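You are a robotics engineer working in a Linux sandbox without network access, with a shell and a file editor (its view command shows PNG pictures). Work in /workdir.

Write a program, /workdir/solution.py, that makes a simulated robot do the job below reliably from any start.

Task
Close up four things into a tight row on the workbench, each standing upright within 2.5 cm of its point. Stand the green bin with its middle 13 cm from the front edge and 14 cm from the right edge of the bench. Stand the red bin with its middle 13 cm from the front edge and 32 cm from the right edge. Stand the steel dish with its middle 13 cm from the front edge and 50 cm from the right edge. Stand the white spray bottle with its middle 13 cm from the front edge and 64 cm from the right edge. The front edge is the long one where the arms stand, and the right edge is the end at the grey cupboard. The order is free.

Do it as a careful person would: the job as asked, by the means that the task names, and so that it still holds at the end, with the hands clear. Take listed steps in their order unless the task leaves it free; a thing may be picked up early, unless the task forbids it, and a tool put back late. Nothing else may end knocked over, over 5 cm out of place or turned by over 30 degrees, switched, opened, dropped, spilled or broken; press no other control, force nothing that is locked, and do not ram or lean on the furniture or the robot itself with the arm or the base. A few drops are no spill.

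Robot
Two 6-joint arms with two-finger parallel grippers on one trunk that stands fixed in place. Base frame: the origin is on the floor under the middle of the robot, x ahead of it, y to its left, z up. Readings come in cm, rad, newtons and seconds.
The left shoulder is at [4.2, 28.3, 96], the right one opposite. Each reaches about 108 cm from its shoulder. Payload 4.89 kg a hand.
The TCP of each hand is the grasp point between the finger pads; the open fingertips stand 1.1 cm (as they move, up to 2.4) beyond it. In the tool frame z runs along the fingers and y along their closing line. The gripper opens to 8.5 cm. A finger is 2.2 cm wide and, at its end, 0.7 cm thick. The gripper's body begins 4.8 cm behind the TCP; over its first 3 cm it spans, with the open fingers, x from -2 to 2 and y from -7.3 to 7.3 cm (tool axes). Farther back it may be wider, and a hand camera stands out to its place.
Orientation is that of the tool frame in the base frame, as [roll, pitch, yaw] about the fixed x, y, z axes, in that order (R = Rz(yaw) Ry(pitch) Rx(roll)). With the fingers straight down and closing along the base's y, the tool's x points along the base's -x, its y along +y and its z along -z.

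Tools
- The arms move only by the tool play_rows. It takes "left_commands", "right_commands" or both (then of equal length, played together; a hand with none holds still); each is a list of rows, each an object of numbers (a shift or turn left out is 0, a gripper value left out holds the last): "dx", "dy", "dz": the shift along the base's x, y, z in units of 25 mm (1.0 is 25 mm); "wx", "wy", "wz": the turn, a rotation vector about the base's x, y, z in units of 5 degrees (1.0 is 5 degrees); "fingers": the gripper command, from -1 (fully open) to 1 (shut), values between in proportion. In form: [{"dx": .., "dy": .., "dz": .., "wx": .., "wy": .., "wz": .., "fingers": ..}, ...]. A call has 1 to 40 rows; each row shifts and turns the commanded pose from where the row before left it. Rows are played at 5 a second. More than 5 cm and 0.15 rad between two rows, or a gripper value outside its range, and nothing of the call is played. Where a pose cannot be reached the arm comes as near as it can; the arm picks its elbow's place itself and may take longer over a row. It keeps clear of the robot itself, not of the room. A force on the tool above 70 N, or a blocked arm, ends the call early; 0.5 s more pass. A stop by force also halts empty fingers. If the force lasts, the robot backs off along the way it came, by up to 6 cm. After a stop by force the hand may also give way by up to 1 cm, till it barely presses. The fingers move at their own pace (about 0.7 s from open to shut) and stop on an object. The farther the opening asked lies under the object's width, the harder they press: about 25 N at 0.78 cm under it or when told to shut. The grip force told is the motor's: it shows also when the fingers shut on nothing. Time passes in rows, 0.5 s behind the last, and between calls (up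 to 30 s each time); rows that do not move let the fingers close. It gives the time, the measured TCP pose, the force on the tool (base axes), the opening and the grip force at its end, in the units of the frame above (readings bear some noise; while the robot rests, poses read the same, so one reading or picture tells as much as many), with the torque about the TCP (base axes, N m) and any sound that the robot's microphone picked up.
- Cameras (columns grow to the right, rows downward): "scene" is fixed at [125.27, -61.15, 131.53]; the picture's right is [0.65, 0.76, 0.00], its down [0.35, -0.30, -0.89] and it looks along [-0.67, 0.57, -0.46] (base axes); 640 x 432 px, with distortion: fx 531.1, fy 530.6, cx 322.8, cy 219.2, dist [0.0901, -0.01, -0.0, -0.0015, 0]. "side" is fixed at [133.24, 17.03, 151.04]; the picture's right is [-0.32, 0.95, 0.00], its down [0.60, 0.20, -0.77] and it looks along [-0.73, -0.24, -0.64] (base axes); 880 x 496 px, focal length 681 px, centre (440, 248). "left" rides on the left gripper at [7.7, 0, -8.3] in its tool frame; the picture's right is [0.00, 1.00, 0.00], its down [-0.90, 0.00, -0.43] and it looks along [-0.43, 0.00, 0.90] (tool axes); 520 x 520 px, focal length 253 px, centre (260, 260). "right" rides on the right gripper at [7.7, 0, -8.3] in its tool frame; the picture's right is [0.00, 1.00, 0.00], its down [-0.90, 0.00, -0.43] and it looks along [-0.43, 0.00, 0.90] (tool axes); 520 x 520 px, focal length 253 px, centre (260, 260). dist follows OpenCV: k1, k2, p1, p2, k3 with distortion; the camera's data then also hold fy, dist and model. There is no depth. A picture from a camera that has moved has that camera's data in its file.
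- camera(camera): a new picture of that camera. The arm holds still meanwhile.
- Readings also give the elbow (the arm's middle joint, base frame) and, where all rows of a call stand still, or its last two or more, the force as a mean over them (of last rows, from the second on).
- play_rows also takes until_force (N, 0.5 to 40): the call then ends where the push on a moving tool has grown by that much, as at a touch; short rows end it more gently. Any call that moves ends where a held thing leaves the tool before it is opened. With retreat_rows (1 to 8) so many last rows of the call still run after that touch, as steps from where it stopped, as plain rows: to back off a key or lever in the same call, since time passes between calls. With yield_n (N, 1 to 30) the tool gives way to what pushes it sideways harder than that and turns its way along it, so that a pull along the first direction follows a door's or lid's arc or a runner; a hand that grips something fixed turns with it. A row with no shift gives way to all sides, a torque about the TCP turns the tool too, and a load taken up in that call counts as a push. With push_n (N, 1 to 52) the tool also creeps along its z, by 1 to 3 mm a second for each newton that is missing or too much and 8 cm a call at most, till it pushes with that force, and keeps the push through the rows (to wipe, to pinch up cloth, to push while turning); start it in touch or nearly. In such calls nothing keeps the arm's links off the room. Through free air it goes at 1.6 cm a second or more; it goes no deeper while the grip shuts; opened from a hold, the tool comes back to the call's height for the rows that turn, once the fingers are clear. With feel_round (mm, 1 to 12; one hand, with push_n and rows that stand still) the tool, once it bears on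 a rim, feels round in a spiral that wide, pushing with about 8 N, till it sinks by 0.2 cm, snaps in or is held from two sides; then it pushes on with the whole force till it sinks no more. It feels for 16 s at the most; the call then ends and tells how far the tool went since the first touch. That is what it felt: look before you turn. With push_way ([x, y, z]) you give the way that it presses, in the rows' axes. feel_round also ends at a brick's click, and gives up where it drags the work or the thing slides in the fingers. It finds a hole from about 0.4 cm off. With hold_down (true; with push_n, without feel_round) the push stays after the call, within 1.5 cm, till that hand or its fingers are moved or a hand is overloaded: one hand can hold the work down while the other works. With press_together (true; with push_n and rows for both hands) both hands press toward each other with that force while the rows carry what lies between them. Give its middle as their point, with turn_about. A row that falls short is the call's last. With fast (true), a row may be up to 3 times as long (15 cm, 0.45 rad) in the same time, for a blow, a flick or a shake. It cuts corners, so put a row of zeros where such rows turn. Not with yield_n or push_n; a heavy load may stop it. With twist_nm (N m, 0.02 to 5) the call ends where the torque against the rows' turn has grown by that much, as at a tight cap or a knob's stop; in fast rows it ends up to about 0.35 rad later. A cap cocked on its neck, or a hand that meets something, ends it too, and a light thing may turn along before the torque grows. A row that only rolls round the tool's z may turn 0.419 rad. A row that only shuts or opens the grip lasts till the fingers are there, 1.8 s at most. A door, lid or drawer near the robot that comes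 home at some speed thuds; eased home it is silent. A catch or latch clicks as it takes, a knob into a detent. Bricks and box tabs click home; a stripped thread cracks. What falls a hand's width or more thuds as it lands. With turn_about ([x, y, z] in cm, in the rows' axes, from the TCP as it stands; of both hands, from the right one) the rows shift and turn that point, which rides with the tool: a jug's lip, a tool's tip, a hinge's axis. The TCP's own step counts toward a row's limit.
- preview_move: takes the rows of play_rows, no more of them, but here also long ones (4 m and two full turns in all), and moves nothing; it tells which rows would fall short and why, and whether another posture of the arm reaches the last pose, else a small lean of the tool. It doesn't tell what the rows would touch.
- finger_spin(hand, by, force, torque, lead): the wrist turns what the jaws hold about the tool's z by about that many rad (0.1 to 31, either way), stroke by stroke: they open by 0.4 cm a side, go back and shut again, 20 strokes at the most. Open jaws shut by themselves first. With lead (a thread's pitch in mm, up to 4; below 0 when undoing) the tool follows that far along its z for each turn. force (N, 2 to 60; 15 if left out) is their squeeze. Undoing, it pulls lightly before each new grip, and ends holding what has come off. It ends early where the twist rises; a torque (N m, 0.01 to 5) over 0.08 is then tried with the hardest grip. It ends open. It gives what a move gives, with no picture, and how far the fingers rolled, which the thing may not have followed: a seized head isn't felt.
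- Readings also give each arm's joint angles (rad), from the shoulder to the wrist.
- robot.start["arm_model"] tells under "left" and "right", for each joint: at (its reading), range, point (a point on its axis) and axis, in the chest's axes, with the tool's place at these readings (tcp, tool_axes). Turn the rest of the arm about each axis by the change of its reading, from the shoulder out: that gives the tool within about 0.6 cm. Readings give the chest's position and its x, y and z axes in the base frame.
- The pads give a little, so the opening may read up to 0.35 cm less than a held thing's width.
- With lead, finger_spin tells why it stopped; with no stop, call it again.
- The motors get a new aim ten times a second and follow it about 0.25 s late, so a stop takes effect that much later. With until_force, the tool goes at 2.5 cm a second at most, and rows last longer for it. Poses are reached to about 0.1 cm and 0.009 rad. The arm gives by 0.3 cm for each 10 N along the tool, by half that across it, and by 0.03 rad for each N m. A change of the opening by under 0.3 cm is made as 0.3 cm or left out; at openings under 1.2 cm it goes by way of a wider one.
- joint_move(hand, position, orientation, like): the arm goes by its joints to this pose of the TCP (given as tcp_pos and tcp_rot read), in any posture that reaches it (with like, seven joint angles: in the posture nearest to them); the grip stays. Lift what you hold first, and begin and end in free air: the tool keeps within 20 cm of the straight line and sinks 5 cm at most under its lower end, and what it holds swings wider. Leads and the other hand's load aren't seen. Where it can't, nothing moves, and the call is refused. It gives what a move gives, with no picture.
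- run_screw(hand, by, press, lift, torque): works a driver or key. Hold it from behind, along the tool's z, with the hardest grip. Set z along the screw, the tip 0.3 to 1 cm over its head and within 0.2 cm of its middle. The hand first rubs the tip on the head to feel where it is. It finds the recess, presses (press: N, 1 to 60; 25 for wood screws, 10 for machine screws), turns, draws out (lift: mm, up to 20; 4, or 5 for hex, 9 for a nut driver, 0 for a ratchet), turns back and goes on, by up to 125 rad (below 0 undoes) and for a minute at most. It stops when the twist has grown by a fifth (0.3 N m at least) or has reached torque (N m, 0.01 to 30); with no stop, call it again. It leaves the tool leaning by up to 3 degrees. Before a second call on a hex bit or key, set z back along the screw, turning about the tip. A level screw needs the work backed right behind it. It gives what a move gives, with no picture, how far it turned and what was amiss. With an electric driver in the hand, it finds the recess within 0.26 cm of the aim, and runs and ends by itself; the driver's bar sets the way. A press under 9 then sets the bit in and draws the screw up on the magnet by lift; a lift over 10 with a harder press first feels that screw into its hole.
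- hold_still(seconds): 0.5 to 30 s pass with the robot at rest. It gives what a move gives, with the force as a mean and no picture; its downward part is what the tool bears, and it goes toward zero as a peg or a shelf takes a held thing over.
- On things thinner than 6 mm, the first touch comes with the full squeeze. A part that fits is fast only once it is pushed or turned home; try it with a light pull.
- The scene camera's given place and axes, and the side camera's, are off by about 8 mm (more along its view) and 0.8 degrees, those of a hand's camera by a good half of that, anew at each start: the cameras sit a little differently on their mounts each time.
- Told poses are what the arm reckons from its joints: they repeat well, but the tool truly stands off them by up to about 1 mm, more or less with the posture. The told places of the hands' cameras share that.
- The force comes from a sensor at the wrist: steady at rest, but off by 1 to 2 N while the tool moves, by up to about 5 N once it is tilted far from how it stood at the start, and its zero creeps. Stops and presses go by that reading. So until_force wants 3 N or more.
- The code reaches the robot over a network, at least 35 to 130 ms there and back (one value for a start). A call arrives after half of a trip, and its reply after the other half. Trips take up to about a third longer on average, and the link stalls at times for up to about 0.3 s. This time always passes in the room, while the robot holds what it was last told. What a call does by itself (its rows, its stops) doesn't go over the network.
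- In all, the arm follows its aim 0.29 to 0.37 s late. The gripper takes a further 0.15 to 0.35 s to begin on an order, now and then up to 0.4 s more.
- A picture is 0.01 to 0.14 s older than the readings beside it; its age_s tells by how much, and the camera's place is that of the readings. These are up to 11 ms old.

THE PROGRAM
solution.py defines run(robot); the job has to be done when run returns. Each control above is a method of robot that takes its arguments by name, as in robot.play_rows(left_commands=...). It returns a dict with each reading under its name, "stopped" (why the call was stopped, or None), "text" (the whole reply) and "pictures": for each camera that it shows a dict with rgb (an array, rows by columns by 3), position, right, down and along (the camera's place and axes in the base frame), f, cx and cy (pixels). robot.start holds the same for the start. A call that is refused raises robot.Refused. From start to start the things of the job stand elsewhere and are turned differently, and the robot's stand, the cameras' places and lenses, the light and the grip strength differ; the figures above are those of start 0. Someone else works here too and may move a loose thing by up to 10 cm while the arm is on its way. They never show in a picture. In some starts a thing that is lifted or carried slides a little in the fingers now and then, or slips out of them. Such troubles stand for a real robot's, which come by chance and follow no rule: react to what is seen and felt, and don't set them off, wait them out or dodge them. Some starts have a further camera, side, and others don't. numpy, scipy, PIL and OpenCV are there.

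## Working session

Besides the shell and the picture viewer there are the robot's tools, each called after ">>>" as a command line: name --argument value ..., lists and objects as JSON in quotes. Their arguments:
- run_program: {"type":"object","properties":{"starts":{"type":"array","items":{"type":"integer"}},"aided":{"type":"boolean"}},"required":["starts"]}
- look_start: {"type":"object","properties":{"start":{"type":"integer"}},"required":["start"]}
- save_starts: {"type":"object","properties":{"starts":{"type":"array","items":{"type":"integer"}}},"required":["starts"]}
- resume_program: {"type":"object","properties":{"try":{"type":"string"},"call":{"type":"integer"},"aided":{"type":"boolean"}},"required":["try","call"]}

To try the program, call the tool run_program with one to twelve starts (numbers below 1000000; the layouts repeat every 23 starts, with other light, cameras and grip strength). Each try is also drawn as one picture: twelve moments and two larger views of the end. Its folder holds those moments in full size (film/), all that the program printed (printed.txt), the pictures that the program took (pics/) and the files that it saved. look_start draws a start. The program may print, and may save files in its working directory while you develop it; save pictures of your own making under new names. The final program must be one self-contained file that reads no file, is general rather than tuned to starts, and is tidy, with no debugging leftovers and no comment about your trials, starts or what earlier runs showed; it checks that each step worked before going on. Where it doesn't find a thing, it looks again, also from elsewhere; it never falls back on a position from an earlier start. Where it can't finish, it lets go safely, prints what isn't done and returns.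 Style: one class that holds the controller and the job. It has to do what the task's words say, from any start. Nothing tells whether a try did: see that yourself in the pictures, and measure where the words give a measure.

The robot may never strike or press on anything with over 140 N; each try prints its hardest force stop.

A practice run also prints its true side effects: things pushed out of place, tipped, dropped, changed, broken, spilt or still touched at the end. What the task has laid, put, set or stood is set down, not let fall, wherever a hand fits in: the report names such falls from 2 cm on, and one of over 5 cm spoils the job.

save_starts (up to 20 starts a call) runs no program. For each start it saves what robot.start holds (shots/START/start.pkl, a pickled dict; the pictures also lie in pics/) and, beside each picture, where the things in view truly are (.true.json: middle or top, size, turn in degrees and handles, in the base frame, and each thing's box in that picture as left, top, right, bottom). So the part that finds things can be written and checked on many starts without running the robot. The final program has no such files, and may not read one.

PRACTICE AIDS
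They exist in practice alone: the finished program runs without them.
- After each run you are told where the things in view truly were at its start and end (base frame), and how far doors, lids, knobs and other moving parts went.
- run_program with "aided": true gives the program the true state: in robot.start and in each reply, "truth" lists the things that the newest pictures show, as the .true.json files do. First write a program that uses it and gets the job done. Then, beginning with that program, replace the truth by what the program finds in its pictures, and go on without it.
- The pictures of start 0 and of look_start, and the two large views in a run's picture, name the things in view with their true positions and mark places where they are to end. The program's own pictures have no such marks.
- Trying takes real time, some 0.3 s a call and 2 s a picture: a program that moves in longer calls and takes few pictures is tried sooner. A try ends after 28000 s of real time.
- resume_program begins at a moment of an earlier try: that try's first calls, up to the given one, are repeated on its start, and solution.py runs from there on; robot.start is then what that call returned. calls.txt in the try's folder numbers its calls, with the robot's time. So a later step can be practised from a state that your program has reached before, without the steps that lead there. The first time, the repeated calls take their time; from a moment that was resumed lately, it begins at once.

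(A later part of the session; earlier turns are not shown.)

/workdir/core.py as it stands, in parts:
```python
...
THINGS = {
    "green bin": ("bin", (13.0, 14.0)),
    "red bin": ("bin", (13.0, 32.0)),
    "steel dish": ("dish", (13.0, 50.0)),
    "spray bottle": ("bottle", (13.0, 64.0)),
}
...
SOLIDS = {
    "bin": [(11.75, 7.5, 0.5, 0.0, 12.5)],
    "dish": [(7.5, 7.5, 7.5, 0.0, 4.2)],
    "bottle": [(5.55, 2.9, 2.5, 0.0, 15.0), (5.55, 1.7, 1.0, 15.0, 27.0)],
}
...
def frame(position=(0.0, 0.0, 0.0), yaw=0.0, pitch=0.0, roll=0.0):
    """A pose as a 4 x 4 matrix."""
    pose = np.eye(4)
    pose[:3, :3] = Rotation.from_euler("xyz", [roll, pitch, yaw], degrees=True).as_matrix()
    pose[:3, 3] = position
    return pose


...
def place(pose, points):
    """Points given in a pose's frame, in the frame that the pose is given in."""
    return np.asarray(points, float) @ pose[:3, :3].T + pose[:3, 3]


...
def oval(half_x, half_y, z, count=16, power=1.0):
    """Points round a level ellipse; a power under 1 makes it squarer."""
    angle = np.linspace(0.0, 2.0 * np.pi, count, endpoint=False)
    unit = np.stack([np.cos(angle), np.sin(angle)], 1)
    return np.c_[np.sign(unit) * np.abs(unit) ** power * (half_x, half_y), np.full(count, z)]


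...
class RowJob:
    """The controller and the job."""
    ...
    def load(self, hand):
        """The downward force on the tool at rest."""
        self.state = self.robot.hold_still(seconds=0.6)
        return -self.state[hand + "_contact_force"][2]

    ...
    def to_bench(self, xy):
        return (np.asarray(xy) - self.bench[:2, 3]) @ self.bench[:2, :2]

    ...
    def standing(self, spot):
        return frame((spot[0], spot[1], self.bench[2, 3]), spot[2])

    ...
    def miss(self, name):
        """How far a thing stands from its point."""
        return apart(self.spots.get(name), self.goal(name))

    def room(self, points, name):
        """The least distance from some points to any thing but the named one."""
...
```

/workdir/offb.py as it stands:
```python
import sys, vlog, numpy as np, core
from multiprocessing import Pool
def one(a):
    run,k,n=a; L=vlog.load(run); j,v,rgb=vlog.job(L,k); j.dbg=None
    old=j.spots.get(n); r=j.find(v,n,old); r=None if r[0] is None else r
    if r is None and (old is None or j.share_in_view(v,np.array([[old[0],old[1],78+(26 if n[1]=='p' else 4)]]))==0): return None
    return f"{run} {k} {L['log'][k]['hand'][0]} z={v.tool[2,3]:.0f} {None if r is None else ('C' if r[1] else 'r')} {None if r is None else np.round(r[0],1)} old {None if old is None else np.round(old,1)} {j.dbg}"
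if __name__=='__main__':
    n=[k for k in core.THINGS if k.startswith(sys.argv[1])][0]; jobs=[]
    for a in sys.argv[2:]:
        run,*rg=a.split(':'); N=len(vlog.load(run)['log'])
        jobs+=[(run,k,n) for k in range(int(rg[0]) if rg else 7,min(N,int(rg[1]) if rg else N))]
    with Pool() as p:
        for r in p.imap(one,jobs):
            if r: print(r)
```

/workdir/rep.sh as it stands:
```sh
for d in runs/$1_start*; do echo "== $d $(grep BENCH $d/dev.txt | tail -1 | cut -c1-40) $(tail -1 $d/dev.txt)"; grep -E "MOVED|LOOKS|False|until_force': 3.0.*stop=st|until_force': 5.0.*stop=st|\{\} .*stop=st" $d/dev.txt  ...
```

>>> run_program --starts '[23,24,25,26,27,28,29,30,31,32,33,34]'

```text
start 23: the program ran to its end; ended at 385 s after 199 calls; force stops 0; side effects: none; picture: runs/013_start23/film.png
truly, at the start (base frame, cm): green parts bin middle [75.9, -35.1, 84.2], turned -90.0 degrees; workbench middle [95.8, 89.2, 39.0], turned -90.0 degrees; red parts bin middle [69.5, -8.2, 84.2], turned -90.0 degrees; steel parts dish middle [77.3, 15.5, 80.1], turned -8.0 degrees; cleaner spray middle [80.9, 29.9, 91.5], turned 0.0 degrees; cleaner spray trigger middle [77.2, 29.9, 100.5], turned to -0.0 degrees (shut 0.0, open 20.0)
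truly, at the end (base frame, cm): green parts bin middle [73.0, -41.9, 84.3], turned -90.0 degrees; workbench middle [95.8, 89.2, 39.0], turned -90.0 degrees; red parts bin middle [73.0, -23.9, 84.3], turned -90.0 degrees; steel parts dish middle [72.7, -6.3, 80.1], turned -16.0 degrees; cleaner spray middle [72.7, 8.1, 91.5], turned 0.0 degrees; counting scale tare button middle [66.4, 67.5, 79.9], slid to -0.0 (shut 0.0, open 0.2)
truly, parts that move: cleaner spray trigger turns from 0 (shut) to 20 (open) degrees: -0 at the start, -0 to -0 on the way, -0 at the end; counting scale tare button slides from 0 (shut) to 2 (open) mm: -0 at the start, -0 to -0 on the way, -0 at the end; tester power switch slides from 0 (shut) to 18 (open) mm: 0 at the start, 0 to 0 on the way, 0 at the end; test key slides from 0 (shut) to 4 (open) mm: -0 at the start, -0 to -0 on the way, -0 at the end; probe arm turns from -3 (shut) to 100 (open) degrees: 100 at the start, 100 to 100 on the way, 100 at the end; top third small parts cabinet drawer slides from 0 (shut) to 125 (open) mm: 0 at the start, 0 to 0 on the way, 0 at the end; top second small parts cabinet drawer slides from 0 (shut) to 125 (open) mm: 0 at the start, 0 to 0 on the way, 0 at the end
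done: the green bin stands 0.3 cm from its point
done: the red bin stands 0.1 cm from its point
done: the steel dish stands 0.2 cm from its point
done: the spray bottle stands 0.3 cm from its point

start 24: the program ran to its end; ended at 267 s after 123 calls; force stops 0; side effects: none; picture: runs/013_start24/film.png
truly, at the start (base frame, cm): green parts bin middle [71.4, -28.9, 84.2], turned -90.0 degrees; workbench middle [90.8, 89.2, 39.0], turned -90.0 degrees; red parts bin middle [67.2, 0.2, 84.2], turned -90.0 degrees; steel parts dish middle [70.3, 20.7, 80.1], turned -1.0 degrees; cleaner spray middle [75.5, 55.1, 91.5], turned 0.0 degrees; cleaner spray trigger middle [71.8, 55.1, 100.5], turned to -0.0 degrees (shut 0.0, open 20.0); lead wire middle [82.9, 32.4, 78.2]; lead wire middle [85.9, 35.7, 78.2]; test key middle [88.0, -33.5, 83.5], slid to -0.0 (shut 0.0, open 0.4); tester power switch middle [87.0, -38.0, 83.8], slid to 0.0 (shut 0.0, open 1.8); thermostat middle [83.5, 9.1, 78.9], turned 2.0 degrees; lead wire middle [89.5, 31.7, 78.2]; probe arm middle [96.3, -27.5, 91.1], turned to 100.0 degrees (shut -3.0, open 100.0); thermostat middle [87.3, 12.4, 78.9], turned 7.0 degrees; lead wire middle [93.2, 36.9, 78.2]; thermostat middle [90.9, 8.4, 78.9], turned 1.0 degrees
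truly, at the end (base frame, cm): green parts bin middle [68.0, -42.0, 84.3], turned -90.0 degrees; workbench middle [90.8, 89.2, 39.0], turned -90.0 degrees; red parts bin middle [68.2, -23.9, 84.3], turned -90.0 degrees; steel parts dish middle [68.2, -5.9, 80.1], turned 3.0 degrees; cleaner spray middle [67.9, 7.8, 91.5], turned 0.0 degrees
truly, parts that move: cleaner spray trigger turns from 0 (shut) to 20 (open) degrees: -0 at the start, -0 to -0 on the way, -0 at the end; test key slides from 0 (shut) to 4 (open) mm: -0 at the start, -0 to -0 on the way, -0 at the end; tester power switch slides from 0 (shut) to 18 (open) mm: 0 at the start, 0 to 0 on the way, 0 at the end; probe arm turns from -3 (shut) to 100 (open) degrees: 100 at the start, 100 to 100 on the way, 100 at the end; top second small parts cabinet drawer slides from 0 (shut) to 125 (open) mm: 0 at the start, 0 to 0 on the way, 0 at the end; top third small parts cabinet drawer slides from 0 (shut) to 125 (open) mm: 0 at the start, 0 to 0 on the way, 0 at the end; counting scale tare button slides from 0 (shut) to 2 (open) mm: -0 at the start, -0 to -0 on the way, -0 at the end
done: the green bin stands 0.2 cm from its point
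done: the red bin stands 0.0 cm from its point
done: the steel dish stands 0.4 cm from its point
done: the spray bottle stands 0.1 cm from its point

start 25: the program ran to its end; ended at 286 s after 130 calls; force stops 0; side effects: none; picture: runs/013_start25/film.png
truly, at the start (base frame, cm): green parts bin middle [70.2, -16.9, 84.2], turned -90.0 degrees; workbench middle [95.8, 94.3, 39.0], turned -90.0 degrees; red parts bin middle [73.0, 1.0, 84.2], turned -90.0 degrees; steel parts dish middle [69.7, 24.9, 80.1], turned -6.0 degrees; cleaner spray middle [64.9, 64.2, 91.5], turned 0.0 degrees; cleaner spray trigger middle [61.3, 64.2, 100.5], turned to -0.0 degrees (shut 0.0, open 20.0)
truly, at the end (base frame, cm): green parts bin middle [73.0, -36.9, 84.3], turned -90.0 degrees; workbench middle [95.8, 94.3, 39.0], turned -90.0 degrees; red parts bin middle [73.2, -19.0, 84.3], turned -90.0 degrees; steel parts dish middle [73.0, -0.9, 80.1], turned -6.0 degrees; cleaner spray middle [73.0, 12.8, 91.5], turned 0.0 degrees; cleaner spray trigger middle [69.3, 12.8, 100.5], turned to -0.0 degrees (shut 0.0, open 20.0)
truly, parts that move: cleaner spray trigger turns from 0 (shut) to 20 (open) degrees: -0 at the start, -0 to -0 on the way, -0 at the end; tester power switch slides from 0 (shut) to 18 (open) mm: 0 at the start, 0 to 0 on the way, 0 at the end; test key slides from 0 (shut) to 4 (open) mm: -0 at the start, -0 to -0 on the way, -0 at the end; probe arm turns from -3 (shut) to 100 (open) degrees: 100 at the start, 100 to 100 on the way, 100 at the end; counting scale tare button slides from 0 (shut) to 2 (open) mm: -0 at the start, -0 to -0 on the way, -0 at the end
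done: the green bin stands 0.3 cm from its point
done: the red bin stands 0.1 cm from its point
done: the steel dish stands 0.5 cm from its point
done: the spray bottle stands 0.2 cm from its point

start 26: the program ran to its end; ended at 495 s after 263 calls; force stops 0; side effects: none; picture: runs/013_start26/film.png
truly, at the start (base frame, cm): green parts bin middle [75.3, -33.3, 84.2], turned -90.0 degrees; workbench middle [100.8, 89.3, 39.0], turned -90.0 degrees; red parts bin middle [75.4, -17.0, 84.2], turned -90.0 degrees; steel parts dish middle [81.2, 8.2, 80.1], turned -174.0 degrees; cleaner spray middle [73.8, 45.1, 91.5], turned 0.0 degrees; cleaner spray trigger middle [70.2, 45.1, 100.5], turned to -0.0 degrees (shut 0.0, open 20.0)
truly, at the end (base frame, cm): green parts bin middle [78.3, -42.2, 84.3], turned -90.0 degrees; workbench middle [100.8, 89.3, 39.0], turned -90.0 degrees; red parts bin middle [78.0, -24.3, 84.3], turned -90.0 degrees; steel parts dish middle [78.2, -5.3, 80.1], turned -166.0 degrees; cleaner spray middle [78.1, 7.6, 91.5], turned -1.0 degrees
truly, parts that move: cleaner spray trigger turns from 0 (shut) to 20 (open) degrees: -0 at the start, -0 to -0 on the way, -0 at the end; tester power switch slides from 0 (shut) to 18 (open) mm: 0 at the start, 0 to 0 on the way, 0 at the end; test key slides from 0 (shut) to 4 (open) mm: -0 at the start, -0 to -0 on the way, -0 at the end; probe arm turns from -3 (shut) to 100 (open) degrees: 100 at the start, 100 to 100 on the way, 100 at the end; counting scale tare button slides from 0 (shut) to 2 (open) mm: -0 at the start, -0 to -0 on the way, -0 at the end
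done: the green bin stands 0.1 cm from its point
done: the red bin stands 0.2 cm from its point
done: the steel dish stands 1.1 cm from its point
done: the spray bottle stands 0.0 cm from its point

start 27: the program ran to its end; ended at 269 s after 122 calls; force stops 0; side effects: none; picture: runs/013_start27/film.png
truly, at the start (base frame, cm): green parts bin middle [69.5, -19.7, 84.2], turned -90.0 degrees; workbench middle [95.8, 89.2, 39.0], turned -90.0 degrees; red parts bin middle [70.2, 0.9, 84.2], turned -90.0 degrees; steel parts dish middle [73.0, 21.0, 80.1], turned -90.0 degrees; cleaner spray middle [75.8, 50.3, 91.5], turned 0.0 degrees; cleaner spray trigger middle [72.1, 50.3, 100.5], turned to -0.0 degrees (shut 0.0, open 20.0)
truly, at the end (base frame, cm): green parts bin middle [73.2, -42.3, 84.3], turned -89.0 degrees; workbench middle [95.8, 89.2, 39.0], turned -90.0 degrees; red parts bin middle [72.9, -24.3, 84.3], turned -90.0 degrees; steel parts dish middle [72.9, -6.5, 80.1], turned -94.0 degrees; cleaner spray middle [72.7, 7.6, 91.5], turned 0.0 degrees; counting scale tare button middle [66.4, 67.5, 79.9], slid to -0.0 (shut 0.0, open 0.2)
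truly, parts that move: cleaner spray trigger turns from 0 (shut) to 20 (open) degrees: -0 at the start, -0 to -0 on the way, -0 at the end; counting scale tare button slides from 0 (shut) to 2 (open) mm: -0 at the start, -0 to -0 on the way, -0 at the end; tester power switch slides from 0 (shut) to 18 (open) mm: 0 at the start, 0 to 0 on the way, 0 at the end; test key slides from 0 (shut) to 4 (open) mm: -0 at the start, -0 to -0 on the way, -0 at the end; probe arm turns from -3 (shut) to 100 (open) degrees: 100 at the start, 100 to 100 on the way, 100 at the end
done: the green bin stands 0.1 cm from its point
done: the red bin stands 0.3 cm from its point
done: the steel dish stands 0.5 cm from its point
done: the spray bottle stands 0.2 cm from its point

start 28: the program ran to its end; ended at 285 s after 122 calls; force stops 0; side effects: none; picture: runs/013_start28/film.png
truly, at the start (base frame, cm): green parts bin middle [75.1, -19.7, 84.2], turned -90.0 degrees; workbench middle [100.8, 89.2, 39.0], turned -90.0 degrees; red parts bin middle [75.9, 8.9, 84.2], turned -90.0 degrees; steel parts dish middle [74.5, 26.3, 80.1], turned -176.0 degrees; cleaner spray middle [70.4, 41.0, 91.5], turned 0.0 degrees; cleaner spray trigger middle [66.7, 41.0, 100.5], turned to -0.0 degrees (shut 0.0, open 20.0)
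truly, at the end (base frame, cm): green parts bin middle [78.0, -41.7, 84.3], turned -90.0 degrees; workbench middle [100.8, 89.2, 39.0], turned -90.0 degrees; red parts bin middle [78.1, -23.8, 84.3], turned -90.0 degrees; steel parts dish middle [77.8, -5.7, 80.1], turned 161.0 degrees; cleaner spray middle [77.7, 8.3, 91.5], turned -1.0 degrees
truly, parts that move: cleaner spray trigger turns from 0 (shut) to 20 (open) degrees: -0 at the start, -0 to -0 on the way, -0 at the end; tester power switch slides from 0 (shut) to 18 (open) mm: 0 at the start, 0 to 0 on the way, 0 at the end; test key slides from 0 (shut) to 4 (open) mm: -0 at the start, -0 to -0 on the way, -0 at the end; probe arm turns from -3 (shut) to 100 (open) degrees: 100 at the start, 100 to 100 on the way, 100 at the end; counting scale tare button slides from 0 (shut) to 2 (open) mm: -0 at the start, -0 to -0 on the way, -0 at the end
done: the green bin stands 0.5 cm from its point
done: the red bin stands 0.3 cm from its point
done: the steel dish stands 0.5 cm from its point
done: the spray bottle stands 0.1 cm from its point

start 29: the program ran to its end; ended at 301 s after 138 calls; force stops 0; side effects: none; picture: runs/013_start29/film.png
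truly, at the start (base frame, cm): green parts bin middle [72.1, -27.2, 84.2], turned -90.0 degrees; workbench middle [95.8, 94.2, 39.0], turned -90.0 degrees; red parts bin middle [73.3, -0.6, 84.2], turned -90.0 degrees; steel parts dish middle [79.3, 25.4, 80.1], turned 93.0 degrees; cleaner spray middle [72.6, 59.4, 91.5], turned 0.0 degrees; cleaner spray trigger middle [68.9, 59.4, 100.5], turned to -0.0 degrees (shut 0.0, open 20.0); tester power switch middle [92.0, -33.0, 83.8], slid to 0.0 (shut 0.0, open 1.8); test key middle [93.0, -28.5, 83.5], slid to -0.0 (shut 0.0, open 0.4); lead wire middle [87.9, 37.4, 78.2]; thermostat middle [88.5, 14.1, 78.9], turned 2.0 degrees
truly, at the end (base frame, cm): green parts bin middle [73.0, -36.8, 84.3], turned -90.0 degrees; workbench middle [95.8, 94.2, 39.0], turned -90.0 degrees; red parts bin middle [73.2, -19.0, 84.3], turned -90.0 degrees; steel parts dish middle [73.1, -1.0, 80.1], turned 90.0 degrees; cleaner spray middle [72.9, 13.2, 91.5], turned 0.0 degrees; cleaner spray trigger middle [69.2, 13.2, 100.5], turned to -0.0 degrees (shut 0.0, open 20.0)
truly, parts that move: cleaner spray trigger turns from 0 (shut) to 20 (open) degrees: -0 at the start, -0 to -0 on the way, -0 at the end; tester power switch slides from 0 (shut) to 18 (open) mm: 0 at the start, 0 to 0 on the way, 0 at the end; test key slides from 0 (shut) to 4 (open) mm: -0 at the start, -0 to -0 on the way, -0 at the end; probe arm turns from -3 (shut) to 100 (open) degrees: 100 at the start, 100 to 100 on the way, 100 at the end; counting scale tare button slides from 0 (shut) to 2 (open) mm: -0 at the start, -0 to -0 on the way, -0 at the end
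done: the green bin stands 0.3 cm from its point
done: the red bin stands 0.2 cm from its point
done: the steel dish stands 0.4 cm from its point
done: the spray bottle stands 0.2 cm from its point

start 30: the program ran to its end; ended at 277 s after 136 calls; force stops 0; side effects: none; picture: runs/013_start30/film.png
truly, at the start (base frame, cm): green parts bin middle [68.5, -28.5, 84.2], turned -90.0 degrees; workbench middle [90.8, 94.2, 39.0], turned -90.0 degrees; red parts bin middle [64.1, 4.8, 84.2], turned -90.0 degrees; steel parts dish middle [72.7, 22.8, 80.1], turned -94.0 degrees; cleaner spray middle [75.2, 38.1, 91.5], turned 0.0 degrees; cleaner spray trigger middle [71.5, 38.1, 100.5], turned to -0.0 degrees (shut 0.0, open 20.0)
truly, at the end (base frame, cm): green parts bin middle [67.9, -37.2, 84.3], turned -90.0 degrees; workbench middle [90.8, 94.2, 39.0], turned -90.0 degrees; red parts bin middle [68.0, -19.2, 84.3], turned -90.0 degrees; steel parts dish middle [67.9, -0.9, 80.1], turned -91.0 degrees; cleaner spray middle [68.0, 12.9, 91.5], turned 0.0 degrees; cleaner spray trigger middle [64.3, 12.9, 100.5], turned to -0.0 degrees (shut 0.0, open 20.0)
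truly, parts that move: cleaner spray trigger turns from 0 (shut) to 20 (open) degrees: -0 at the start, -0 to -0 on the way, -0 at the end; tester power switch slides from 0 (shut) to 18 (open) mm: 0 at the start, 0 to 0 on the way, 0 at the end; test key slides from 0 (shut) to 4 (open) mm: -0 at the start, -0 to -0 on the way, -0 at the end; probe arm turns from -3 (shut) to 100 (open) degrees: 100 at the start, 100 to 100 on the way, 100 at the end; top second small parts cabinet drawer slides from 0 (shut) to 125 (open) mm: 0 at the start, 0 to 0 on the way, 0 at the end
done: the green bin stands 0.2 cm from its point
done: the red bin stands 0.3 cm from its point
done: the steel dish stands 0.4 cm from its point
done: the spray bottle stands 0.2 cm from its point

start 31: the program ran to its end; ended at 292 s after 145 calls; force stops 0; side effects: none; picture: runs/013_start31/film.png
truly, at the start (base frame, cm): green parts bin middle [72.9, -35.4, 84.2], turned -90.0 degrees; workbench middle [95.8, 89.2, 39.0], turned -90.0 degrees; red parts bin middle [68.9, -7.8, 84.2], turned -90.0 degrees; steel parts dish middle [77.5, 15.8, 80.1], turned -93.0 degrees; cleaner spray middle [76.8, 60.3, 91.5], turned 0.0 degrees
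truly, at the end (base frame, cm): green parts bin middle [73.1, -42.0, 84.3], turned -91.0 degrees; workbench middle [95.8, 89.2, 39.0], turned -90.0 degrees; red parts bin middle [73.0, -24.1, 84.3], turned -90.0 degrees; steel parts dish middle [72.8, -6.2, 80.1], turned -94.0 degrees; cleaner spray middle [72.9, 7.8, 91.5], turned 0.0 degrees
truly, parts that move: cleaner spray trigger turns from 0 (shut) to 20 (open) degrees: -0 at the start, -0 to -0 on the way, -0 at the end; tester power switch slides from 0 (shut) to 18 (open) mm: 0 at the start, 0 to 0 on the way, 0 at the end; test key slides from 0 (shut) to 4 (open) mm: -0 at the start, -0 to -0 on the way, -0 at the end; probe arm turns from -3 (shut) to 100 (open) degrees: 100 at the start, 100 to 100 on the way, 100 at the end; counting scale tare button slides from 0 (shut) to 2 (open) mm: -0 at the start, -0 to -0 on the way, -0 at the end
done: the green bin stands 0.2 cm from its point
done: the red bin stands 0.1 cm from its point
done: the steel dish stands 0.2 cm from its point
done: the spray bottle stands 0.1 cm from its point

start 32: the program ran to its end; ended at 275 s after 124 calls; force stops 0; side effects: none; picture: runs/013_start32/film.png
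truly, at the start (base frame, cm): green parts bin middle [76.2, -20.3, 84.2], turned -90.0 degrees; workbench middle [95.8, 89.2, 39.0], turned -90.0 degrees; red parts bin middle [68.9, 4.4, 84.2], turned -90.0 degrees; steel parts dish middle [77.1, 21.8, 80.1], turned 174.0 degrees; cleaner spray middle [79.5, 41.4, 91.5], turned 0.0 degrees; cleaner spray trigger middle [75.8, 41.4, 100.5], turned to -0.0 degrees (shut 0.0, open 20.0)
truly, at the end (base frame, cm): green parts bin middle [73.0, -42.1, 84.3], turned -90.0 degrees; workbench middle [95.8, 89.2, 39.0], turned -90.0 degrees; red parts bin middle [73.2, -24.3, 84.3], turned -90.0 degrees; steel parts dish middle [72.8, -6.3, 80.1], turned 172.0 degrees; cleaner spray middle [72.6, 7.8, 91.5], turned 0.0 degrees; counting scale tare button middle [66.4, 67.5, 79.9], slid to -0.0 (shut 0.0, open 0.2)
truly, parts that move: cleaner spray trigger turns from 0 (shut) to 20 (open) degrees: -0 at the start, -0 to -0 on the way, -0 at the end; counting scale tare button slides from 0 (shut) to 2 (open) mm: -0 at the start, -0 to -0 on the way, -0 at the end; tester power switch slides from 0 (shut) to 18 (open) mm: 0 at the start, 0 to 0 on the way, 0 at the end; test key slides from 0 (shut) to 4 (open) mm: -0 at the start, -0 to -0 on the way, -0 at the end; probe arm turns from -3 (shut) to 100 (open) degrees: 100 at the start, 100 to 100 on the way, 100 at the end
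done: the green bin stands 0.2 cm from its point
done: the red bin stands 0.2 cm from its point
done: the steel dish stands 0.4 cm from its point
done: the spray bottle stands 0.2 cm from its point

start 33: the program ran to its end; ended at 343 s after 167 calls; force stops 0; side effects: none; picture: runs/013_start33/film.png
truly, at the start (base frame, cm): green parts bin middle [69.7, -35.4, 84.2], turned -90.0 degrees; workbench middle [90.7, 89.3, 39.0], turned -90.0 degrees; red parts bin middle [63.4, -2.0, 84.2], turned -90.0 degrees; steel parts dish middle [70.3, 14.4, 80.1], turned 89.0 degrees; cleaner spray middle [76.5, 52.8, 91.5], turned 0.0 degrees; cleaner spray trigger middle [72.9, 52.8, 100.5], turned to -0.0 degrees (shut 0.0, open 20.0)
truly, at the end (base frame, cm): green parts bin middle [68.3, -42.2, 84.3], turned -90.0 degrees; workbench middle [90.7, 89.3, 39.0], turned -90.0 degrees; red parts bin middle [68.0, -24.2, 84.3], turned -90.0 degrees; steel parts dish middle [67.9, -6.5, 80.1], turned 88.0 degrees; cleaner spray middle [67.8, 7.9, 91.5], turned 0.0 degrees; counting scale tare button middle [61.4, 67.5, 79.9], slid to -0.0 (shut 0.0, open 0.2)
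truly, parts that move: cleaner spray trigger turns from 0 (shut) to 20 (open) degrees: -0 at the start, -0 to -0 on the way, -0 at the end; counting scale tare button slides from 0 (shut) to 2 (open) mm: -0 at the start, -0 to -0 on the way, -0 at the end; tester power switch slides from 0 (shut) to 18 (open) mm: 0 at the start, 0 to 0 on the way, 0 at the end; test key slides from 0 (shut) to 4 (open) mm: -0 at the start, -0 to -0 on the way, -0 at the end; probe arm turns from -3 (shut) to 100 (open) degrees: 100 at the start, 100 to 100 on the way, 100 at the end
done: the green bin stands 0.2 cm from its point
done: the red bin stands 0.3 cm from its point
done: the steel dish stands 0.6 cm from its point
done: the spray bottle stands 0.2 cm from its point

start 34: the program ran to its end; ended at 300 s after 146 calls; force stops 0; side effects: none; picture: runs/013_start34/film.png
truly, at the start (base frame, cm): green parts bin middle [69.6, -18.8, 84.2], turned -90.0 degrees; workbench middle [90.8, 94.3, 39.0], turned -90.0 degrees; red parts bin middle [65.3, 3.8, 84.2], turned -90.0 degrees; steel parts dish middle [72.3, 21.8, 80.1], turned -97.0 degrees; cleaner spray middle [62.7, 49.2, 91.5], turned 0.0 degrees; cleaner spray trigger middle [59.1, 49.2, 100.5], turned to -0.0 degrees (shut 0.0, open 20.0); thermostat middle [83.5, 14.1, 78.9], turned 2.0 degrees; lead wire middle [82.9, 37.5, 78.2]; thermostat middle [87.3, 17.4, 78.9], turned 7.0 degrees; lead wire middle [85.9, 40.7, 78.2]; thermostat middle [90.9, 13.4, 78.9], turned 1.0 degrees; lead wire middle [89.5, 36.7, 78.2]
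truly, at the end (base frame, cm): green parts bin middle [68.0, -37.1, 84.3], turned -90.0 degrees; workbench middle [90.8, 94.3, 39.0], turned -90.0 degrees; red parts bin middle [68.2, -19.2, 84.3], turned -90.0 degrees; steel parts dish middle [68.1, -1.4, 80.1], turned 169.0 degrees; cleaner spray middle [67.2, 12.8, 91.5], turned 0.0 degrees; cleaner spray trigger middle [63.5, 12.8, 100.5], turned to -0.0 degrees (shut 0.0, open 20.0)
truly, parts that move: cleaner spray trigger turns from 0 (shut) to 20 (open) degrees: -0 at the start, -0 to -0 on the way, -0 at the end; tester power switch slides from 0 (shut) to 18 (open) mm: 0 at the start, 0 to 0 on the way, 0 at the end; test key slides from 0 (shut) to 4 (open) mm: -0 at the start, -0 to -0 on the way, -0 at the end; probe arm turns from -3 (shut) to 100 (open) degrees: 100 at the start, 100 to 100 on the way, 100 at the end; counting scale tare button slides from 0 (shut) to 2 (open) mm: -0 at the start, -0 to -0 on the way, -0 at the end
done: the green bin stands 0.2 cm from its point
done: the red bin stands 0.3 cm from its point
done: the steel dish stands 0.2 cm from its point
done: the spray bottle stands 0.6 cm from its point
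```

```bash
cd /workdir; sh rep.sh 013 30; cat > ends.py <<'E'
import sys,glob,re
for d in sorted(glob.glob(f'runs/{sys.argv[1]}_*')):
    for l in open(d+'/dev.txt'):
        m=re.search(r"F=\[(.*?)\]",l)
        if m:
            f=[float(v) for v in m.group(1).split(',')]
            if max(abs(f[0]),abs(f[1]))>3.5 or f[2]>6: print(d[-7:],l[:150].rstrip())
E
python3 ends.py 013; python3 ends.py 012; ls runs/013_start26; head -c 1500 runs/013_start26/printed.txt
```

```text
== runs/013_start23 BENCH [ 60.   -55.99  78.  ] 0.06 {'left cpu 27.474650886
view 19 left t=96.2 confirm spray bottle True LOOKS=2 [80.9 30.   0.9] 
  t=171.4 left rows=24 {'until_force': 3.0} pos=[65.61, 0.12, 83.9] F=[-0.7, 0.9, -0.6] T=[-0.14, -0.06, -0.05] w=0.68 g=0.3 stop=stopped in row 20 (left hand): the force on the tool changed
CARRY steel dish False
view 31 left t=199.8 confirm spray bottle True LOOKS=2 [80.9 30.   0.9] 
  t=266.8 left rows=26 {'until_force': 3.0} pos=[80.89, 30.16, 105.3] F=[-0.2, 0.2, -6.0] T=[-0.01, 0.02, 0.0] w=2.41 g=42.4 stop=stopped in row 3 (left hand): the force on the tool changed 
CARRY spray bottle False
view 42 left t=277.6 confirm spray bottle True LOOKS=2 [81.  30.4  2.9] 
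  t=310.0 left rows=27 {'until_force': 3.0} pos=[80.99, 30.42, 105.46] F=[0.5, 0.3, -4.8] T=[-0.16, -0.12, -0.01] w=2.41 g=41.5 stop=stopped in row 3 (left hand): the force on the tool chang
CARRY spray bottle False
view 49 left t=320.3 confirm spray bottle True LOOKS=2 [80.9 30.4  3.1] 
== runs/013_start24 BENCH [ 55.02 -56.02  78.  ] 0.06 {'left cpu 17.649624765
== runs/013_start25 BENCH [ 59.9  -50.89  78.  ] -0.11 {'lef cpu 18.562528321
== runs/013_start26 BENCH [ 65.41 -56.27  78.  ] 0.24 {'left cpu 32.860085983
  t=176.3 left rows=20 {'until_force': 3.0} pos=[70.87, 2.56, 83.83] F=[0.3, 0.4, -2.5] T=[-0.09, 0.3, 0.01] w=0.41 g=22.6 stop=stopped in row 14 (left hand): the force on the tool changed b
CARRY steel dish False
  t=229.1 right rows=14 {'until_force': 3.0} pos=[74.54, 1.3, 83.82] F=[-1.8, 0.2, -1.4] T=[0.08, -0.18, 0.15] w=0.75 g=0.5 stop=stopped in row 14 (right hand): the force on the tool changed
CARRY steel dish False
  t=271.5 left rows=34 {'until_force': 3.0} pos=[73.95, 34.36, 104.93] F=[0.0, -1.2, 0.9] T=[0.03, 0.0, 0.02] w=2.52 g=0.6 stop=stopped in row 12 (left hand): the force on the tool changed b
CARRY spray bottle False
  t=312.2 left rows=27 {'until_force': 3.0} pos=[73.81, 34.37, 105.19] F=[1.0, -0.8, 2.5] T=[-0.03, 0.05, 0.03] w=2.41 g=24.7 stop=stopped in row 5 (left hand): the force on the tool changed
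CARRY spray bottle False
  t=355.7 left rows=27 {'until_force': 3.0} pos=[73.78, 19.22, 104.86] F=[-0.3, -0.1, -8.1] T=[-0.03, 0.03, 0.03] w=2.41 g=24.9 stop=stopped in row 15 (left hand): the force on the tool chan
CARRY spray bottle False
CARRY spray bottle False
  t=431.5 left rows=18 {'until_force': 3.0} pos=[74.0, 16.16, 104.9] F=[0.3, -0.6, 0.4] T=[-0.05, 0.04, 0.02] w=2.52 g=0.6 stop=stopped in row 8 (left hand): the force on the tool changed by
CARRY spray bottle False
== runs/013_start27 BENCH [ 60.36 -56.4   78.  ] 0.37 {'left cpu 17.864374866
== runs/013_start28 BENCH [ 64.3  -55.59  78.  ] -0.52 {'lef cpu 16.864175151
== runs/013_start29 BENCH [ 60.1  -50.82  78.  ] -0.05 {'lef cpu 20.279008659
view 20 check red bin: False [ 1.2 -5.6  0.6] 
view 22 right t=117.5 confirm red bin True LOOKS=2 [74.9 -8.2  1.5] MOVED [73.3 -0.6  0.5]
== runs/013_start30 BENCH [ 54.84 -51.1   78.  ] -0.05 {'lef cpu 20.398314189
view 14 check green bin: False [ 2.1  5.4 -0.8] 
view 16 right t=60.5 confirm green bin True LOOKS=2 [ 70.2 -23.2   0.1] MOVED [ 68.3 -28.6  -0.1]
== runs/013_start31 BENCH [ 59.78 -56.01  78.  ] -0.17 {'lef cpu 20.735341242
view 23 check red bin: False [ 2.6 -2.4  0.4] 
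view 25 right t=122.3 confirm red bin True LOOKS=2 [ 75.7 -14.4   0.2] MOVED [68.8 -7.8 -0.4]
== runs/013_start32 BENCH [ 59.38 -56.14  78.  ] -0.39 {'lef cpu 18.678204629
== runs/013_start33 BENCH [ 55.13 -56.26  78.  ] 0.08 {'left cpu 22.360400372
  t=120.9 right rows=24 {'until_force': 3.0} pos=[63.67, 0.17, 90.16] F=[0.1, -0.7, 0.4] T=[0.02, -0.02, -0.01] w=0.66 g=0.6 stop=stopped in row 8 (right hand): the force on the tool changed
CARRY red bin False
  t=164.4 left rows=22 {'until_force': 3.0} pos=[63.49, -7.33, 90.08] F=[1.0, -1.1, 0.8] T=[0.01, 0.1, 0.0] w=0.73 g=0.1 stop=stopped in row 10 (left hand): the force on the tool changed by 
CARRY red bin False
== runs/013_start34 BENCH [ 55.03 -51.08  78.  ] 0.0 {'left' cpu 19.598798973
  t=67.3 right rows=20 {'until_force': 3.0} pos=[69.82, -26.23, 90.47] F=[0.1, 0.1, -0.1] T=[-0.01, 0.01, -0.01] w=0.36 g=0.0 stop=stopped in row 3 (right hand): the force on the tool change
CARRY green bin False
  t=281.7 left rows=34 {'until_force': 3.0} pos=[67.29, 12.93, 104.89] F=[-0.3, -0.5, 1.2] T=[-0.07, -0.02, 0.01] w=2.52 g=0.4 stop=stopped in row 34 (left hand): the force on the tool chang
CARRY spray bottle False
start23   t=64.2 right rows=1 {} pos=[76.16, -42.54, 88.71] F=[-3.4, 0.4, 10.6] T=[-0.27, 0.38, -0.05] w=0.29 g=37.4 stop=None []
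start33   t=197.2 right rows=1 {} pos=[63.73, -7.54, 88.69] F=[-2.1, -0.9, 6.7] T=[0.16, 0.24, 0.05] w=0.28 g=39.5 stop=None []
calls.txt
dev.txt
film
film.png
log.pkl
pics
printed.txt
solution.py
done: the green bin stands 0.1 cm from its point
done: the red bin stands 0.2 cm from its point
done: the steel dish stands 1.1 cm from its point
done: the spray bottle stands 0.0 cm from its point
```

```bash
cd /workdir && sed -n '/PLAN spray/,$p' runs/013_start23/dev.txt | grep -v stock | cut -c1-170; python3 offb.py sp runs/013_start23:8:60 | cut -c1-170
```

```text
PLAN spray bottle left score=3.7 open=7.0 at [ 80.9  30.1 103.4] rpy [0. 0. 2.] -> [ 72.9   8.  103.4] end [72.9  8.   0.1]
  t=252.9 left rows=1 {} pos=[76.66, 23.11, 113.73] F=[-0.2, 0.7, -0.8] T=[-0.09, -0.01, -0.01] w=6.98 g=0.1 stop=None []
view 39 check spray bottle: True [-0.  -0.2 -1.2] [6060.0, 0.93, 1.0, 953.0, 0.94, 18.0, 0.0]
  t=259.3 left rows=9 {'until_force': 5.0} pos=[80.88, 30.09, 103.32] F=[0.6, 0.7, 0.4] T=[-0.09, 0.09, 0.01] w=6.98 g=0.1 stop=None []
view 40 check spray bottle: True [-0.  -0.1  0.4] [14782.0, 0.72, 1.0, 3127.0, 0.97, 0.0, 0.0]
  load -0.5 [-0.11, 0.08, 0.01]
  t=262.8 left rows=1 {} pos=[80.89, 30.06, 103.33] F=[0.8, 0.3, 0.7] T=[-0.16, 0.06, 0.01] w=2.41 g=41.4 stop=None []
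  t=264.5 left rows=5 {} pos=[80.87, 30.14, 105.3] F=[0.3, 0.3, -6.8] T=[0.0, -0.08, -0.01] w=2.41 g=41.3 stop=None []
  load 8.1 [-0.03, 0.0, 0.0]
  t=266.8 left rows=26 {'until_force': 3.0} pos=[80.89, 30.16, 105.3] F=[-0.2, 0.2, -6.0] T=[-0.01, 0.02, 0.0] w=2.41 g=42.4 stop=stopped in row 3 (left hand): the force 
  t=268.1 left rows=8 {'until_force': 6.0} pos=[80.84, 30.12, 105.3] F=[0.7, 0.1, -5.3] T=[0.06, 0.0, 0.01] w=2.41 g=41.8 stop=stopped in row 4 (left hand): the force on 
  t=269.6 left rows=1 {} pos=[80.86, 30.12, 105.27] F=[0.5, 0.0, -0.1] T=[0.0, 0.07, -0.01] w=6.98 g=0.1 stop=None []
CARRY spray bottle False
  t=275.4 left rows=1 {} pos=[76.7, 23.19, 113.68] F=[0.2, 0.5, 0.0] T=[-0.04, 0.03, 0.0] w=8.53 g=0.1 stop=None []
view 42 left t=277.6 confirm spray bottle True LOOKS=2 [81.  30.4  2.9] 
view 43 right t=283.8 confirm green bin True  [ 72.9 -41.8  -0.3] 
view 44 right t=287.3 confirm steel dish True  [72.8 -6.2  0. ] 
view 45 left t=294.5 confirm spray bottle True  [80.9 30.4  2.3] 
PLAN spray bottle left score=3.5 open=7.0 at [ 80.9  30.4 103.4] rpy [0. 0. 2.] -> [ 72.9   8.  103.4] end [72.9  8.   0.1]
  t=296.3 left rows=1 {} pos=[76.8, 23.35, 113.69] F=[-0.4, 0.8, -0.4] T=[-0.11, -0.07, 0.0] w=6.98 g=0.1 stop=None []
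view 46 check spray bottle: True [-0.1 -0.2 -0.2] [6111.0, 0.92, 1.0, 936.0, 0.96, 0.0, 0.0]
  t=302.6 left rows=9 {'until_force': 5.0} pos=[80.96, 30.36, 103.34] F=[0.2, 0.3, 0.4] T=[-0.03, 0.03, 0.01] w=6.98 g=0.1 stop=None []
view 47 check spray bottle: True [-0.  -0.1  1. ] [14846.0, 0.73, 1.0, 3115.0, 0.96, 0.0, 0.0]
  load -0.3 [-0.04, 0.01, 0.01]
  t=306.0 left rows=1 {} pos=[80.96, 30.34, 103.35] F=[0.2, 0.1, 0.7] T=[-0.11, -0.01, -0.01] w=2.41 g=41.5 stop=None []
  t=307.7 left rows=5 {} pos=[80.99, 30.4, 105.46] F=[0.9, -0.5, -2.1] T=[-0.01, -0.02, -0.01] w=2.41 g=41.3 stop=None []
  load 3.8 [-0.03, -0.02, 0.0]
  t=310.0 left rows=27 {'until_force': 3.0} pos=[80.99, 30.42, 105.46] F=[0.5, 0.3, -4.8] T=[-0.16, -0.12, -0.01] w=2.41 g=41.5 stop=stopped in row 3 (left hand): the for
  t=311.4 left rows=9 {'until_force': 6.0} pos=[81.0, 30.39, 105.45] F=[0.1, 0.3, -4.8] T=[-0.13, -0.06, 0.0] w=2.41 g=41.4 stop=stopped in row 4 (left hand): the force o
  t=312.9 left rows=1 {} pos=[80.92, 30.47, 105.45] F=[-0.3, 0.5, 0.3] T=[-0.07, -0.04, 0.0] w=7.06 g=0.1 stop=None []
CARRY spray bottle False
  t=318.1 left rows=1 {} pos=[76.69, 23.49, 113.71] F=[0.8, 0.3, -0.3] T=[-0.03, 0.12, 0.0] w=8.53 g=0.1 stop=None []
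view 49 left t=320.3 confirm spray bottle True LOOKS=2 [80.9 30.4  3.1] 
view 50 right t=326.5 confirm green bin True  [ 72.9 -41.7  -0.2] 
view 51 right t=330.0 confirm steel dish True  [72.9 -6.1  0. ] 
view 52 left t=337.1 confirm spray bottle True  [80.9 30.4  3.3] 
PLAN spray bottle left score=3.5 open=7.0 at [ 80.9  30.4 103.4] rpy [-0. -8.  3.] -> [ 72.9   8.  103.4] end [72.9  8.   0.1]
  t=339.2 left rows=1 {} pos=[76.76, 23.37, 113.69] F=[-0.2, 0.6, 0.4] T=[-0.08, -0.03, 0.0] w=7.06 g=0.0 stop=None []
view 53 check spray bottle: True [ 0.  -0.2 -0.2] [6970.0, 0.94, 1.0, 1174.0, 0.84, 55.0, 0.04]
  t=345.4 left rows=9 {'until_force': 5.0} pos=[80.9, 30.43, 103.4] F=[0.2, 0.3, -0.3] T=[-0.03, 0.02, 0.0] w=7.06 g=0.0 stop=None []
view 54 check spray bottle: True [-0.  -0.1  1.1] [15259.0, 0.73, 1.0, 4310.0, 0.92, 58.0, 0.0]
  load 0.1 [0.04, 0.05, 0.01]
  t=348.8 left rows=1 {} pos=[80.89, 30.46, 103.42] F=[0.1, -0.6, 0.0] T=[0.0, 0.08, -0.02] w=2.41 g=41.6 stop=None []
  t=350.5 left rows=5 {} pos=[80.9, 30.45, 105.24] F=[0.3, 0.1, -7.8] T=[0.01, 0.06, -0.01] w=2.41 g=41.4 stop=None []
  load 7.7 [0.04, 0.09, -0.01]
  t=365.1 left rows=27 {'until_force': 3.0} pos=[72.9, 8.12, 104.87] F=[0.6, 0.6, -8.2] T=[-0.08, 0.1, -0.01] w=2.41 g=41.6 stop=None []
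  t=367.3 left rows=7 {'until_force': 6.0} pos=[72.87, 8.1, 103.43] F=[-0.1, -0.2, -5.3] T=[0.02, -0.03, 0.01] w=2.41 g=41.7 stop=stopped in row 7 (left hand): the force 
  t=369.1 left rows=1 {} pos=[72.89, 8.1, 103.39] F=[0.3, 0.5, 0.2] T=[-0.05, 0.05, -0.01] w=7.06 g=0.1 stop=None []
CARRY spray bottle True
  t=375.1 left rows=1 {} pos=[68.62, 1.1, 113.71] F=[0.4, -0.2, 0.2] T=[0.04, 0.07, 0.0] w=8.53 g=0.1 stop=None []
view 55 left t=375.1 confirm spray bottle True  [72.8  8.3  0.1] 
view 56 right t=382.4 confirm green bin True  [ 72.9 -41.7  -0.2] 
cpu 27.474650886
runs/013_start23 8 l z=114 r [81.  30.2 -0.3] old None [4458.0, 0.95, 1.0, 1354.0, 0.83, 959.0, 0.79]
runs/013_start23 10 r z=114 r [81.5 30.7  2.3] old None [1626.0, 0.91, 1.0, 0.0, 0.0, 2927.0, 0.88]
runs/013_start23 11 l z=114 C [80.8 30.1  0.7] old None [9202.0, 0.93, 1.0, 2231.0, 0.88, 1151.0, 0.81]
runs/013_start23 12 l z=114 C [80.9 30.1  0.6] old None [5528.0, 0.96, 1.0, 1241.0, 0.71, 449.0, 0.65]
runs/013_start23 17 r z=114 r [81.5 30.7  1.7] old [80.9 30.1  1.1] [1433.0, 0.91, 1.0, 0.0, 0.0, 2938.0, 0.87]
runs/013_start23 18 l z=114 r [81.  30.1  0.3] old None [5646.0, 0.95, 1.0, 1285.0, 0.61, 458.0, 0.59]
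runs/013_start23 19 l z=114 C [81.1 30.   1. ] old None [4259.0, 0.95, 1.0, 758.0, 0.85, 99.0, 0.51]
runs/013_start23 20 r z=114 r [81.5 30.7  2.1] old [80.9 30.   0.9] [1597.0, 0.92, 1.0, 0.0, 0.0, 2918.0, 0.87]
runs/013_start23 24 l z=114 C [80.8 30.1  0.6] old [80.9 30.   0.9] [9050.0, 0.94, 1.0, 2214.0, 0.87, 1170.0, 0.81]
runs/013_start23 25 l z=114 C [80.8 30.1  0.2] old [80.9 30.   0.9] [9040.0, 0.94, 1.0, 2221.0, 0.87, 1168.0, 0.84]
runs/013_start23 26 l z=87 r [81.6 30.1  1.1] old [80.9 30.   0.9] [1381.0, 0.85, 1.0, 0.0, 0.0, 10427.0, 0.8]
runs/013_start23 28 l z=114 r [81.1 30.5  0. ] old [80.9 30.   0.9] [4964.0, 0.99, 1.0, 138.0, 0.99, 2229.0, 0.82]
runs/013_start23 30 l z=114 r [80.8 30.1  1.5] old None [5628.0, 0.96, 1.0, 1265.0, 0.64, 442.0, 0.6]
runs/013_start23 31 l z=114 C [80.9 30.   0.8] old None [4253.0, 0.96, 1.0, 741.0, 0.87, 98.0, 0.34]
runs/013_start23 32 l z=114 r [81.1 30.5  1.3] old [80.9 30.   0.9] [4920.0, 0.99, 1.0, 272.0, 0.99, 2144.0, 0.83]
runs/013_start23 35 l z=114 r [81.1 30.6  2.1] old [80.9 30.   0.9] [4139.0, 0.99, 1.0, 0.0, 0.0, 2336.0, 0.85]
runs/013_start23 37 l z=114 C [80.9 30.1  0.9] old None [5560.0, 0.97, 1.0, 1244.0, 0.66, 448.0, 0.59]
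runs/013_start23 38 l z=114 C [80.9 30.1  1.7] old None [5569.0, 0.96, 1.0, 1248.0, 0.84, 431.0, 0.66]
runs/013_start23 39 l z=110 C [80.8 29.9  0.3] old [80.9 30.1  1.5] [6060.0, 0.93, 1.0, 953.0, 0.94, 18.0, 0.0]
runs/013_start23 40 l z=103 C [80.8 30.   1.9] old [80.9 30.1  1.5] [14782.0, 0.72, 1.0, 3127.0, 0.97, 0.0, 0.0]
runs/013_start23 41 l z=114 r [81.  30.4  2.3] old None [5492.0, 0.96, 1.0, 1271.0, 0.61, 437.0, 0.55]
runs/013_start23 42 l z=114 C [81.  30.4  2.9] old None [4295.0, 0.95, 1.0, 788.0, 0.86, 90.0, 0.31]
runs/013_start23 44 r z=114 r [81.6 30.9  4.2] old [81.  30.4  2.9] [2128.0, 0.95, 1.0, 0.0, 0.0, 2867.0, 0.88]
runs/013_start23 45 l z=114 C [80.9 30.4  2.3] old None [5530.0, 0.96, 1.0, 1246.0, 0.69, 424.0, 0.57]
runs/013_start23 46 l z=110 C [80.9 30.2  2.1] old [80.9 30.4  2.3] [6111.0, 0.92, 1.0, 936.0, 0.96, 0.0, 0.0]
runs/013_start23 47 l z=103 C [80.9 30.3  3.3] old [80.9 30.4  2.3] [14846.0, 0.73, 1.0, 3115.0, 0.96, 0.0, 0.0]
runs/013_start23 49 l z=114 C [80.9 30.4  3.1] old None [4284.0, 0.95, 1.0, 801.0, 0.87, 89.0, 0.29]
runs/013_start23 51 r z=114 r [81.5 31.1  4.9] old [80.9 30.4  3.1] [2061.0, 0.95, 1.0, 0.0, 0.0, 2876.0, 0.88]
runs/013_start23 52 l z=114 C [80.8 30.4  3.8] old None [5466.0, 0.96, 1.0, 1214.0, 0.73, 408.0, 0.56]
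runs/013_start23 53 l z=110 C [80.9 30.3  3.1] old [80.9 30.4  3.3] [6970.0, 0.94, 1.0, 1174.0, 0.84, 55.0, 0.04]
runs/013_start23 54 l z=103 C [80.8 30.4  4.4] old [80.9 30.4  3.3] [15259.0, 0.73, 1.0, 4310.0, 0.92, 58.0, 0.0]
runs/013_start23 55 l z=114 C [72.8  8.3  0.1] old None [5636.0, 0.95, 0.99, 1298.0, 0.85, 471.0, 0.7]
```

```bash
cd /workdir && cat cal2.py | head -30; cat > mc.py <<'E'
import pickle, sys, json, glob, numpy as np, core, time
from types import SimpleNamespace
from multiprocessing import Pool
N = {'green bin': 'green parts bin', 'red bin': 'red parts bin', 'steel dish': 'steel parts dish', 'spray bottle': 'cleaner spray'}
def layout(s):
    T={}
    for f in glob.glob(f'shots/{s}/pics/*.true.json'):
        d=json.load(open(f)); d=d if isinstance(d,list) else d.get('things',d.get('truth'))
        for t in d: T[t['name']]=t
    return T
def one(a):
    s,seed=a; rng=np.random.default_rng(seed*100+s); T=layout(s)
    st=pickle.load(open(f'shots/{s}/start.pkl','rb')); j=core.RowJob(SimpleNamespace(start=st))
    c=T['workbench']['centre']; j.bench=core.frame((c[0]-35.75,c[1]-145.25,78))
    if any(v not in T for v in N.values()): return f'{s} skip'
    j.spots={n:np.r_[T[v]['centre'][:2],0.] for n,v in N.items()}
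    when=rng.integers(0,5); who=list(N)[rng.integers(4)]; k=0; log=[]; done=False
    def push():
        for _ in range(200):
            a=rng.uniform(0,6.283); p=j.spots[who]+np.r_[rng.uniform(3,10)*np.array([np.cos(a),np.sin(a)]),rng.normal(0,5)]
            hx,hy,cr,_,_=core.SOLIDS[core.THINGS[who][0]][0]
            o=core.place(j.standing(p),core.oval(hx,hy,2,48,max(.15,cr/hx))); l=j.to_bench(o[:,:2])
            if j.room(o,who)>0.3 and l[:,0].min()>-3 and l[:,1].min()>0 and l[:,0].max()<31:
                log.append(f'push {who[:5]} {np.round(j.to_bench(p[:2]),1)}'); j.spots[who]=p; return
    while k<14:
        if k>=when and not done: push(); done=True
        astray=[n for n in N if j.miss(n)>1.2]
        plan=None
        for share in (1.0,0.6):
            for n in astray:
                plan=j.plan(n,share)
                if plan: break
            if plan: break
        if not plan: break
        j.spots[n]=np.r_[plan.end[:2],0 if n=='steel dish' else plan.end[2]]; k+=1; log.append(f'{n[:5]}{plan.hand[0]}{share}:{plan.score:.1f}')
    ok=all(j.miss(n)<=2.5 for n in N)
    low=min(float(x.split(':')[1]) for x in log if ':' in x)
    return None if ok and low>1.0 else f"{s} {seed} {'ok' if ok else 'FAIL'} {log} {[np.round(j.to_bench(p[:2]),1).tolist() for p in j.spots.values()] if not ok else ''}"
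if __name__=='__main__':
    with Pool() as p:
        for r in p.imap(one,[(s,k) for k in range(int(sys.argv[1]),int(sys.argv[2])) for s in range(23)]):
            if r: print(r,flush=True)
E
time python3 mc.py 0 8
```

```text
import pickle, numpy as np, cv2, json, glob
from scipy.spatial.transform import Rotation as Rot
from scipy import ndimage, optimize
from rect import proj
import cal
def truth(s):
    th={}
    for f in glob.glob(f'shots/{s}/pics/*.true.json'):
        for t in json.load(open(f))['things']: th.setdefault(t['name'],t)
    return th
if __name__=='__main__':
    D=[]
    for s in range(0,40,2):
        d=pickle.load(open(f'shots/{s}/start.pkl','rb'))
        for h in ('left','right'):
            p=d['pictures'][h]; R=Rot.from_euler('xyz',d[h+'_tcp_rot']).as_matrix(); t=np.array(d[h+'_tcp_pos'])
            g=np.log(p['rgb'].astype(np.float32).mean(2)+15); sig=1.2
            D.append((p,R,t,ndimage.gaussian_filter(g,sig,order=(0,1))*sig,ndimage.gaussian_filter(g,sig,order=(1,0))*sig,cal.cal(d,h)[0]))
    def sc(dd,c,X,th):
        p,R,t,gx,gy,_=dd
        P,Dd=cal.edges(4.265,X=X,th=th); P=P@R.T+t; Dd=Dd@R.T
        tan=proj(p,P+0.01*Dd)-proj(p,P); tan/=np.linalg.norm(tan,axis=1)[:,None]
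        uv=proj(p,P[None]-(c@R.T)[:,None])-0.5; co=[uv[...,1],uv[...,0]]
        return np.sqrt(np.abs(ndimage.map_coordinates(gx,co,order=1)*tan[:,1]-ndimage.map_coordinates(gy,co,order=1)*tan[:,0])).mean(1)
    a=np.arange(-.35,.351,.05); G=np.stack(np.meshgrid(a,a,a),-1).reshape(-1,3)
    for X in (0.9,0.95,1.0,1.05,1.1):
        for th in (0.6,0.65,0.7,0.75):
            r=[sc(dd,dd[5]+G,X,th) for dd in D]
            print(X,th,round(np.mean([x.max() for x in r]),4),np.round(np.mean([dd[5]+G[x.argmax()] for dd,x in zip(D,r)],0),2))
7 6 ok ['greenr1.0:3.8', 'red br1.0:3.7', 'steell1.0:3.4', 'sprayl1.0:3.8', 'push steel [16.3 50.2]', 'steelr1.0:0.7'] 
real	0m17.676s
user	0m34.461s
sys	0m0.297s
```

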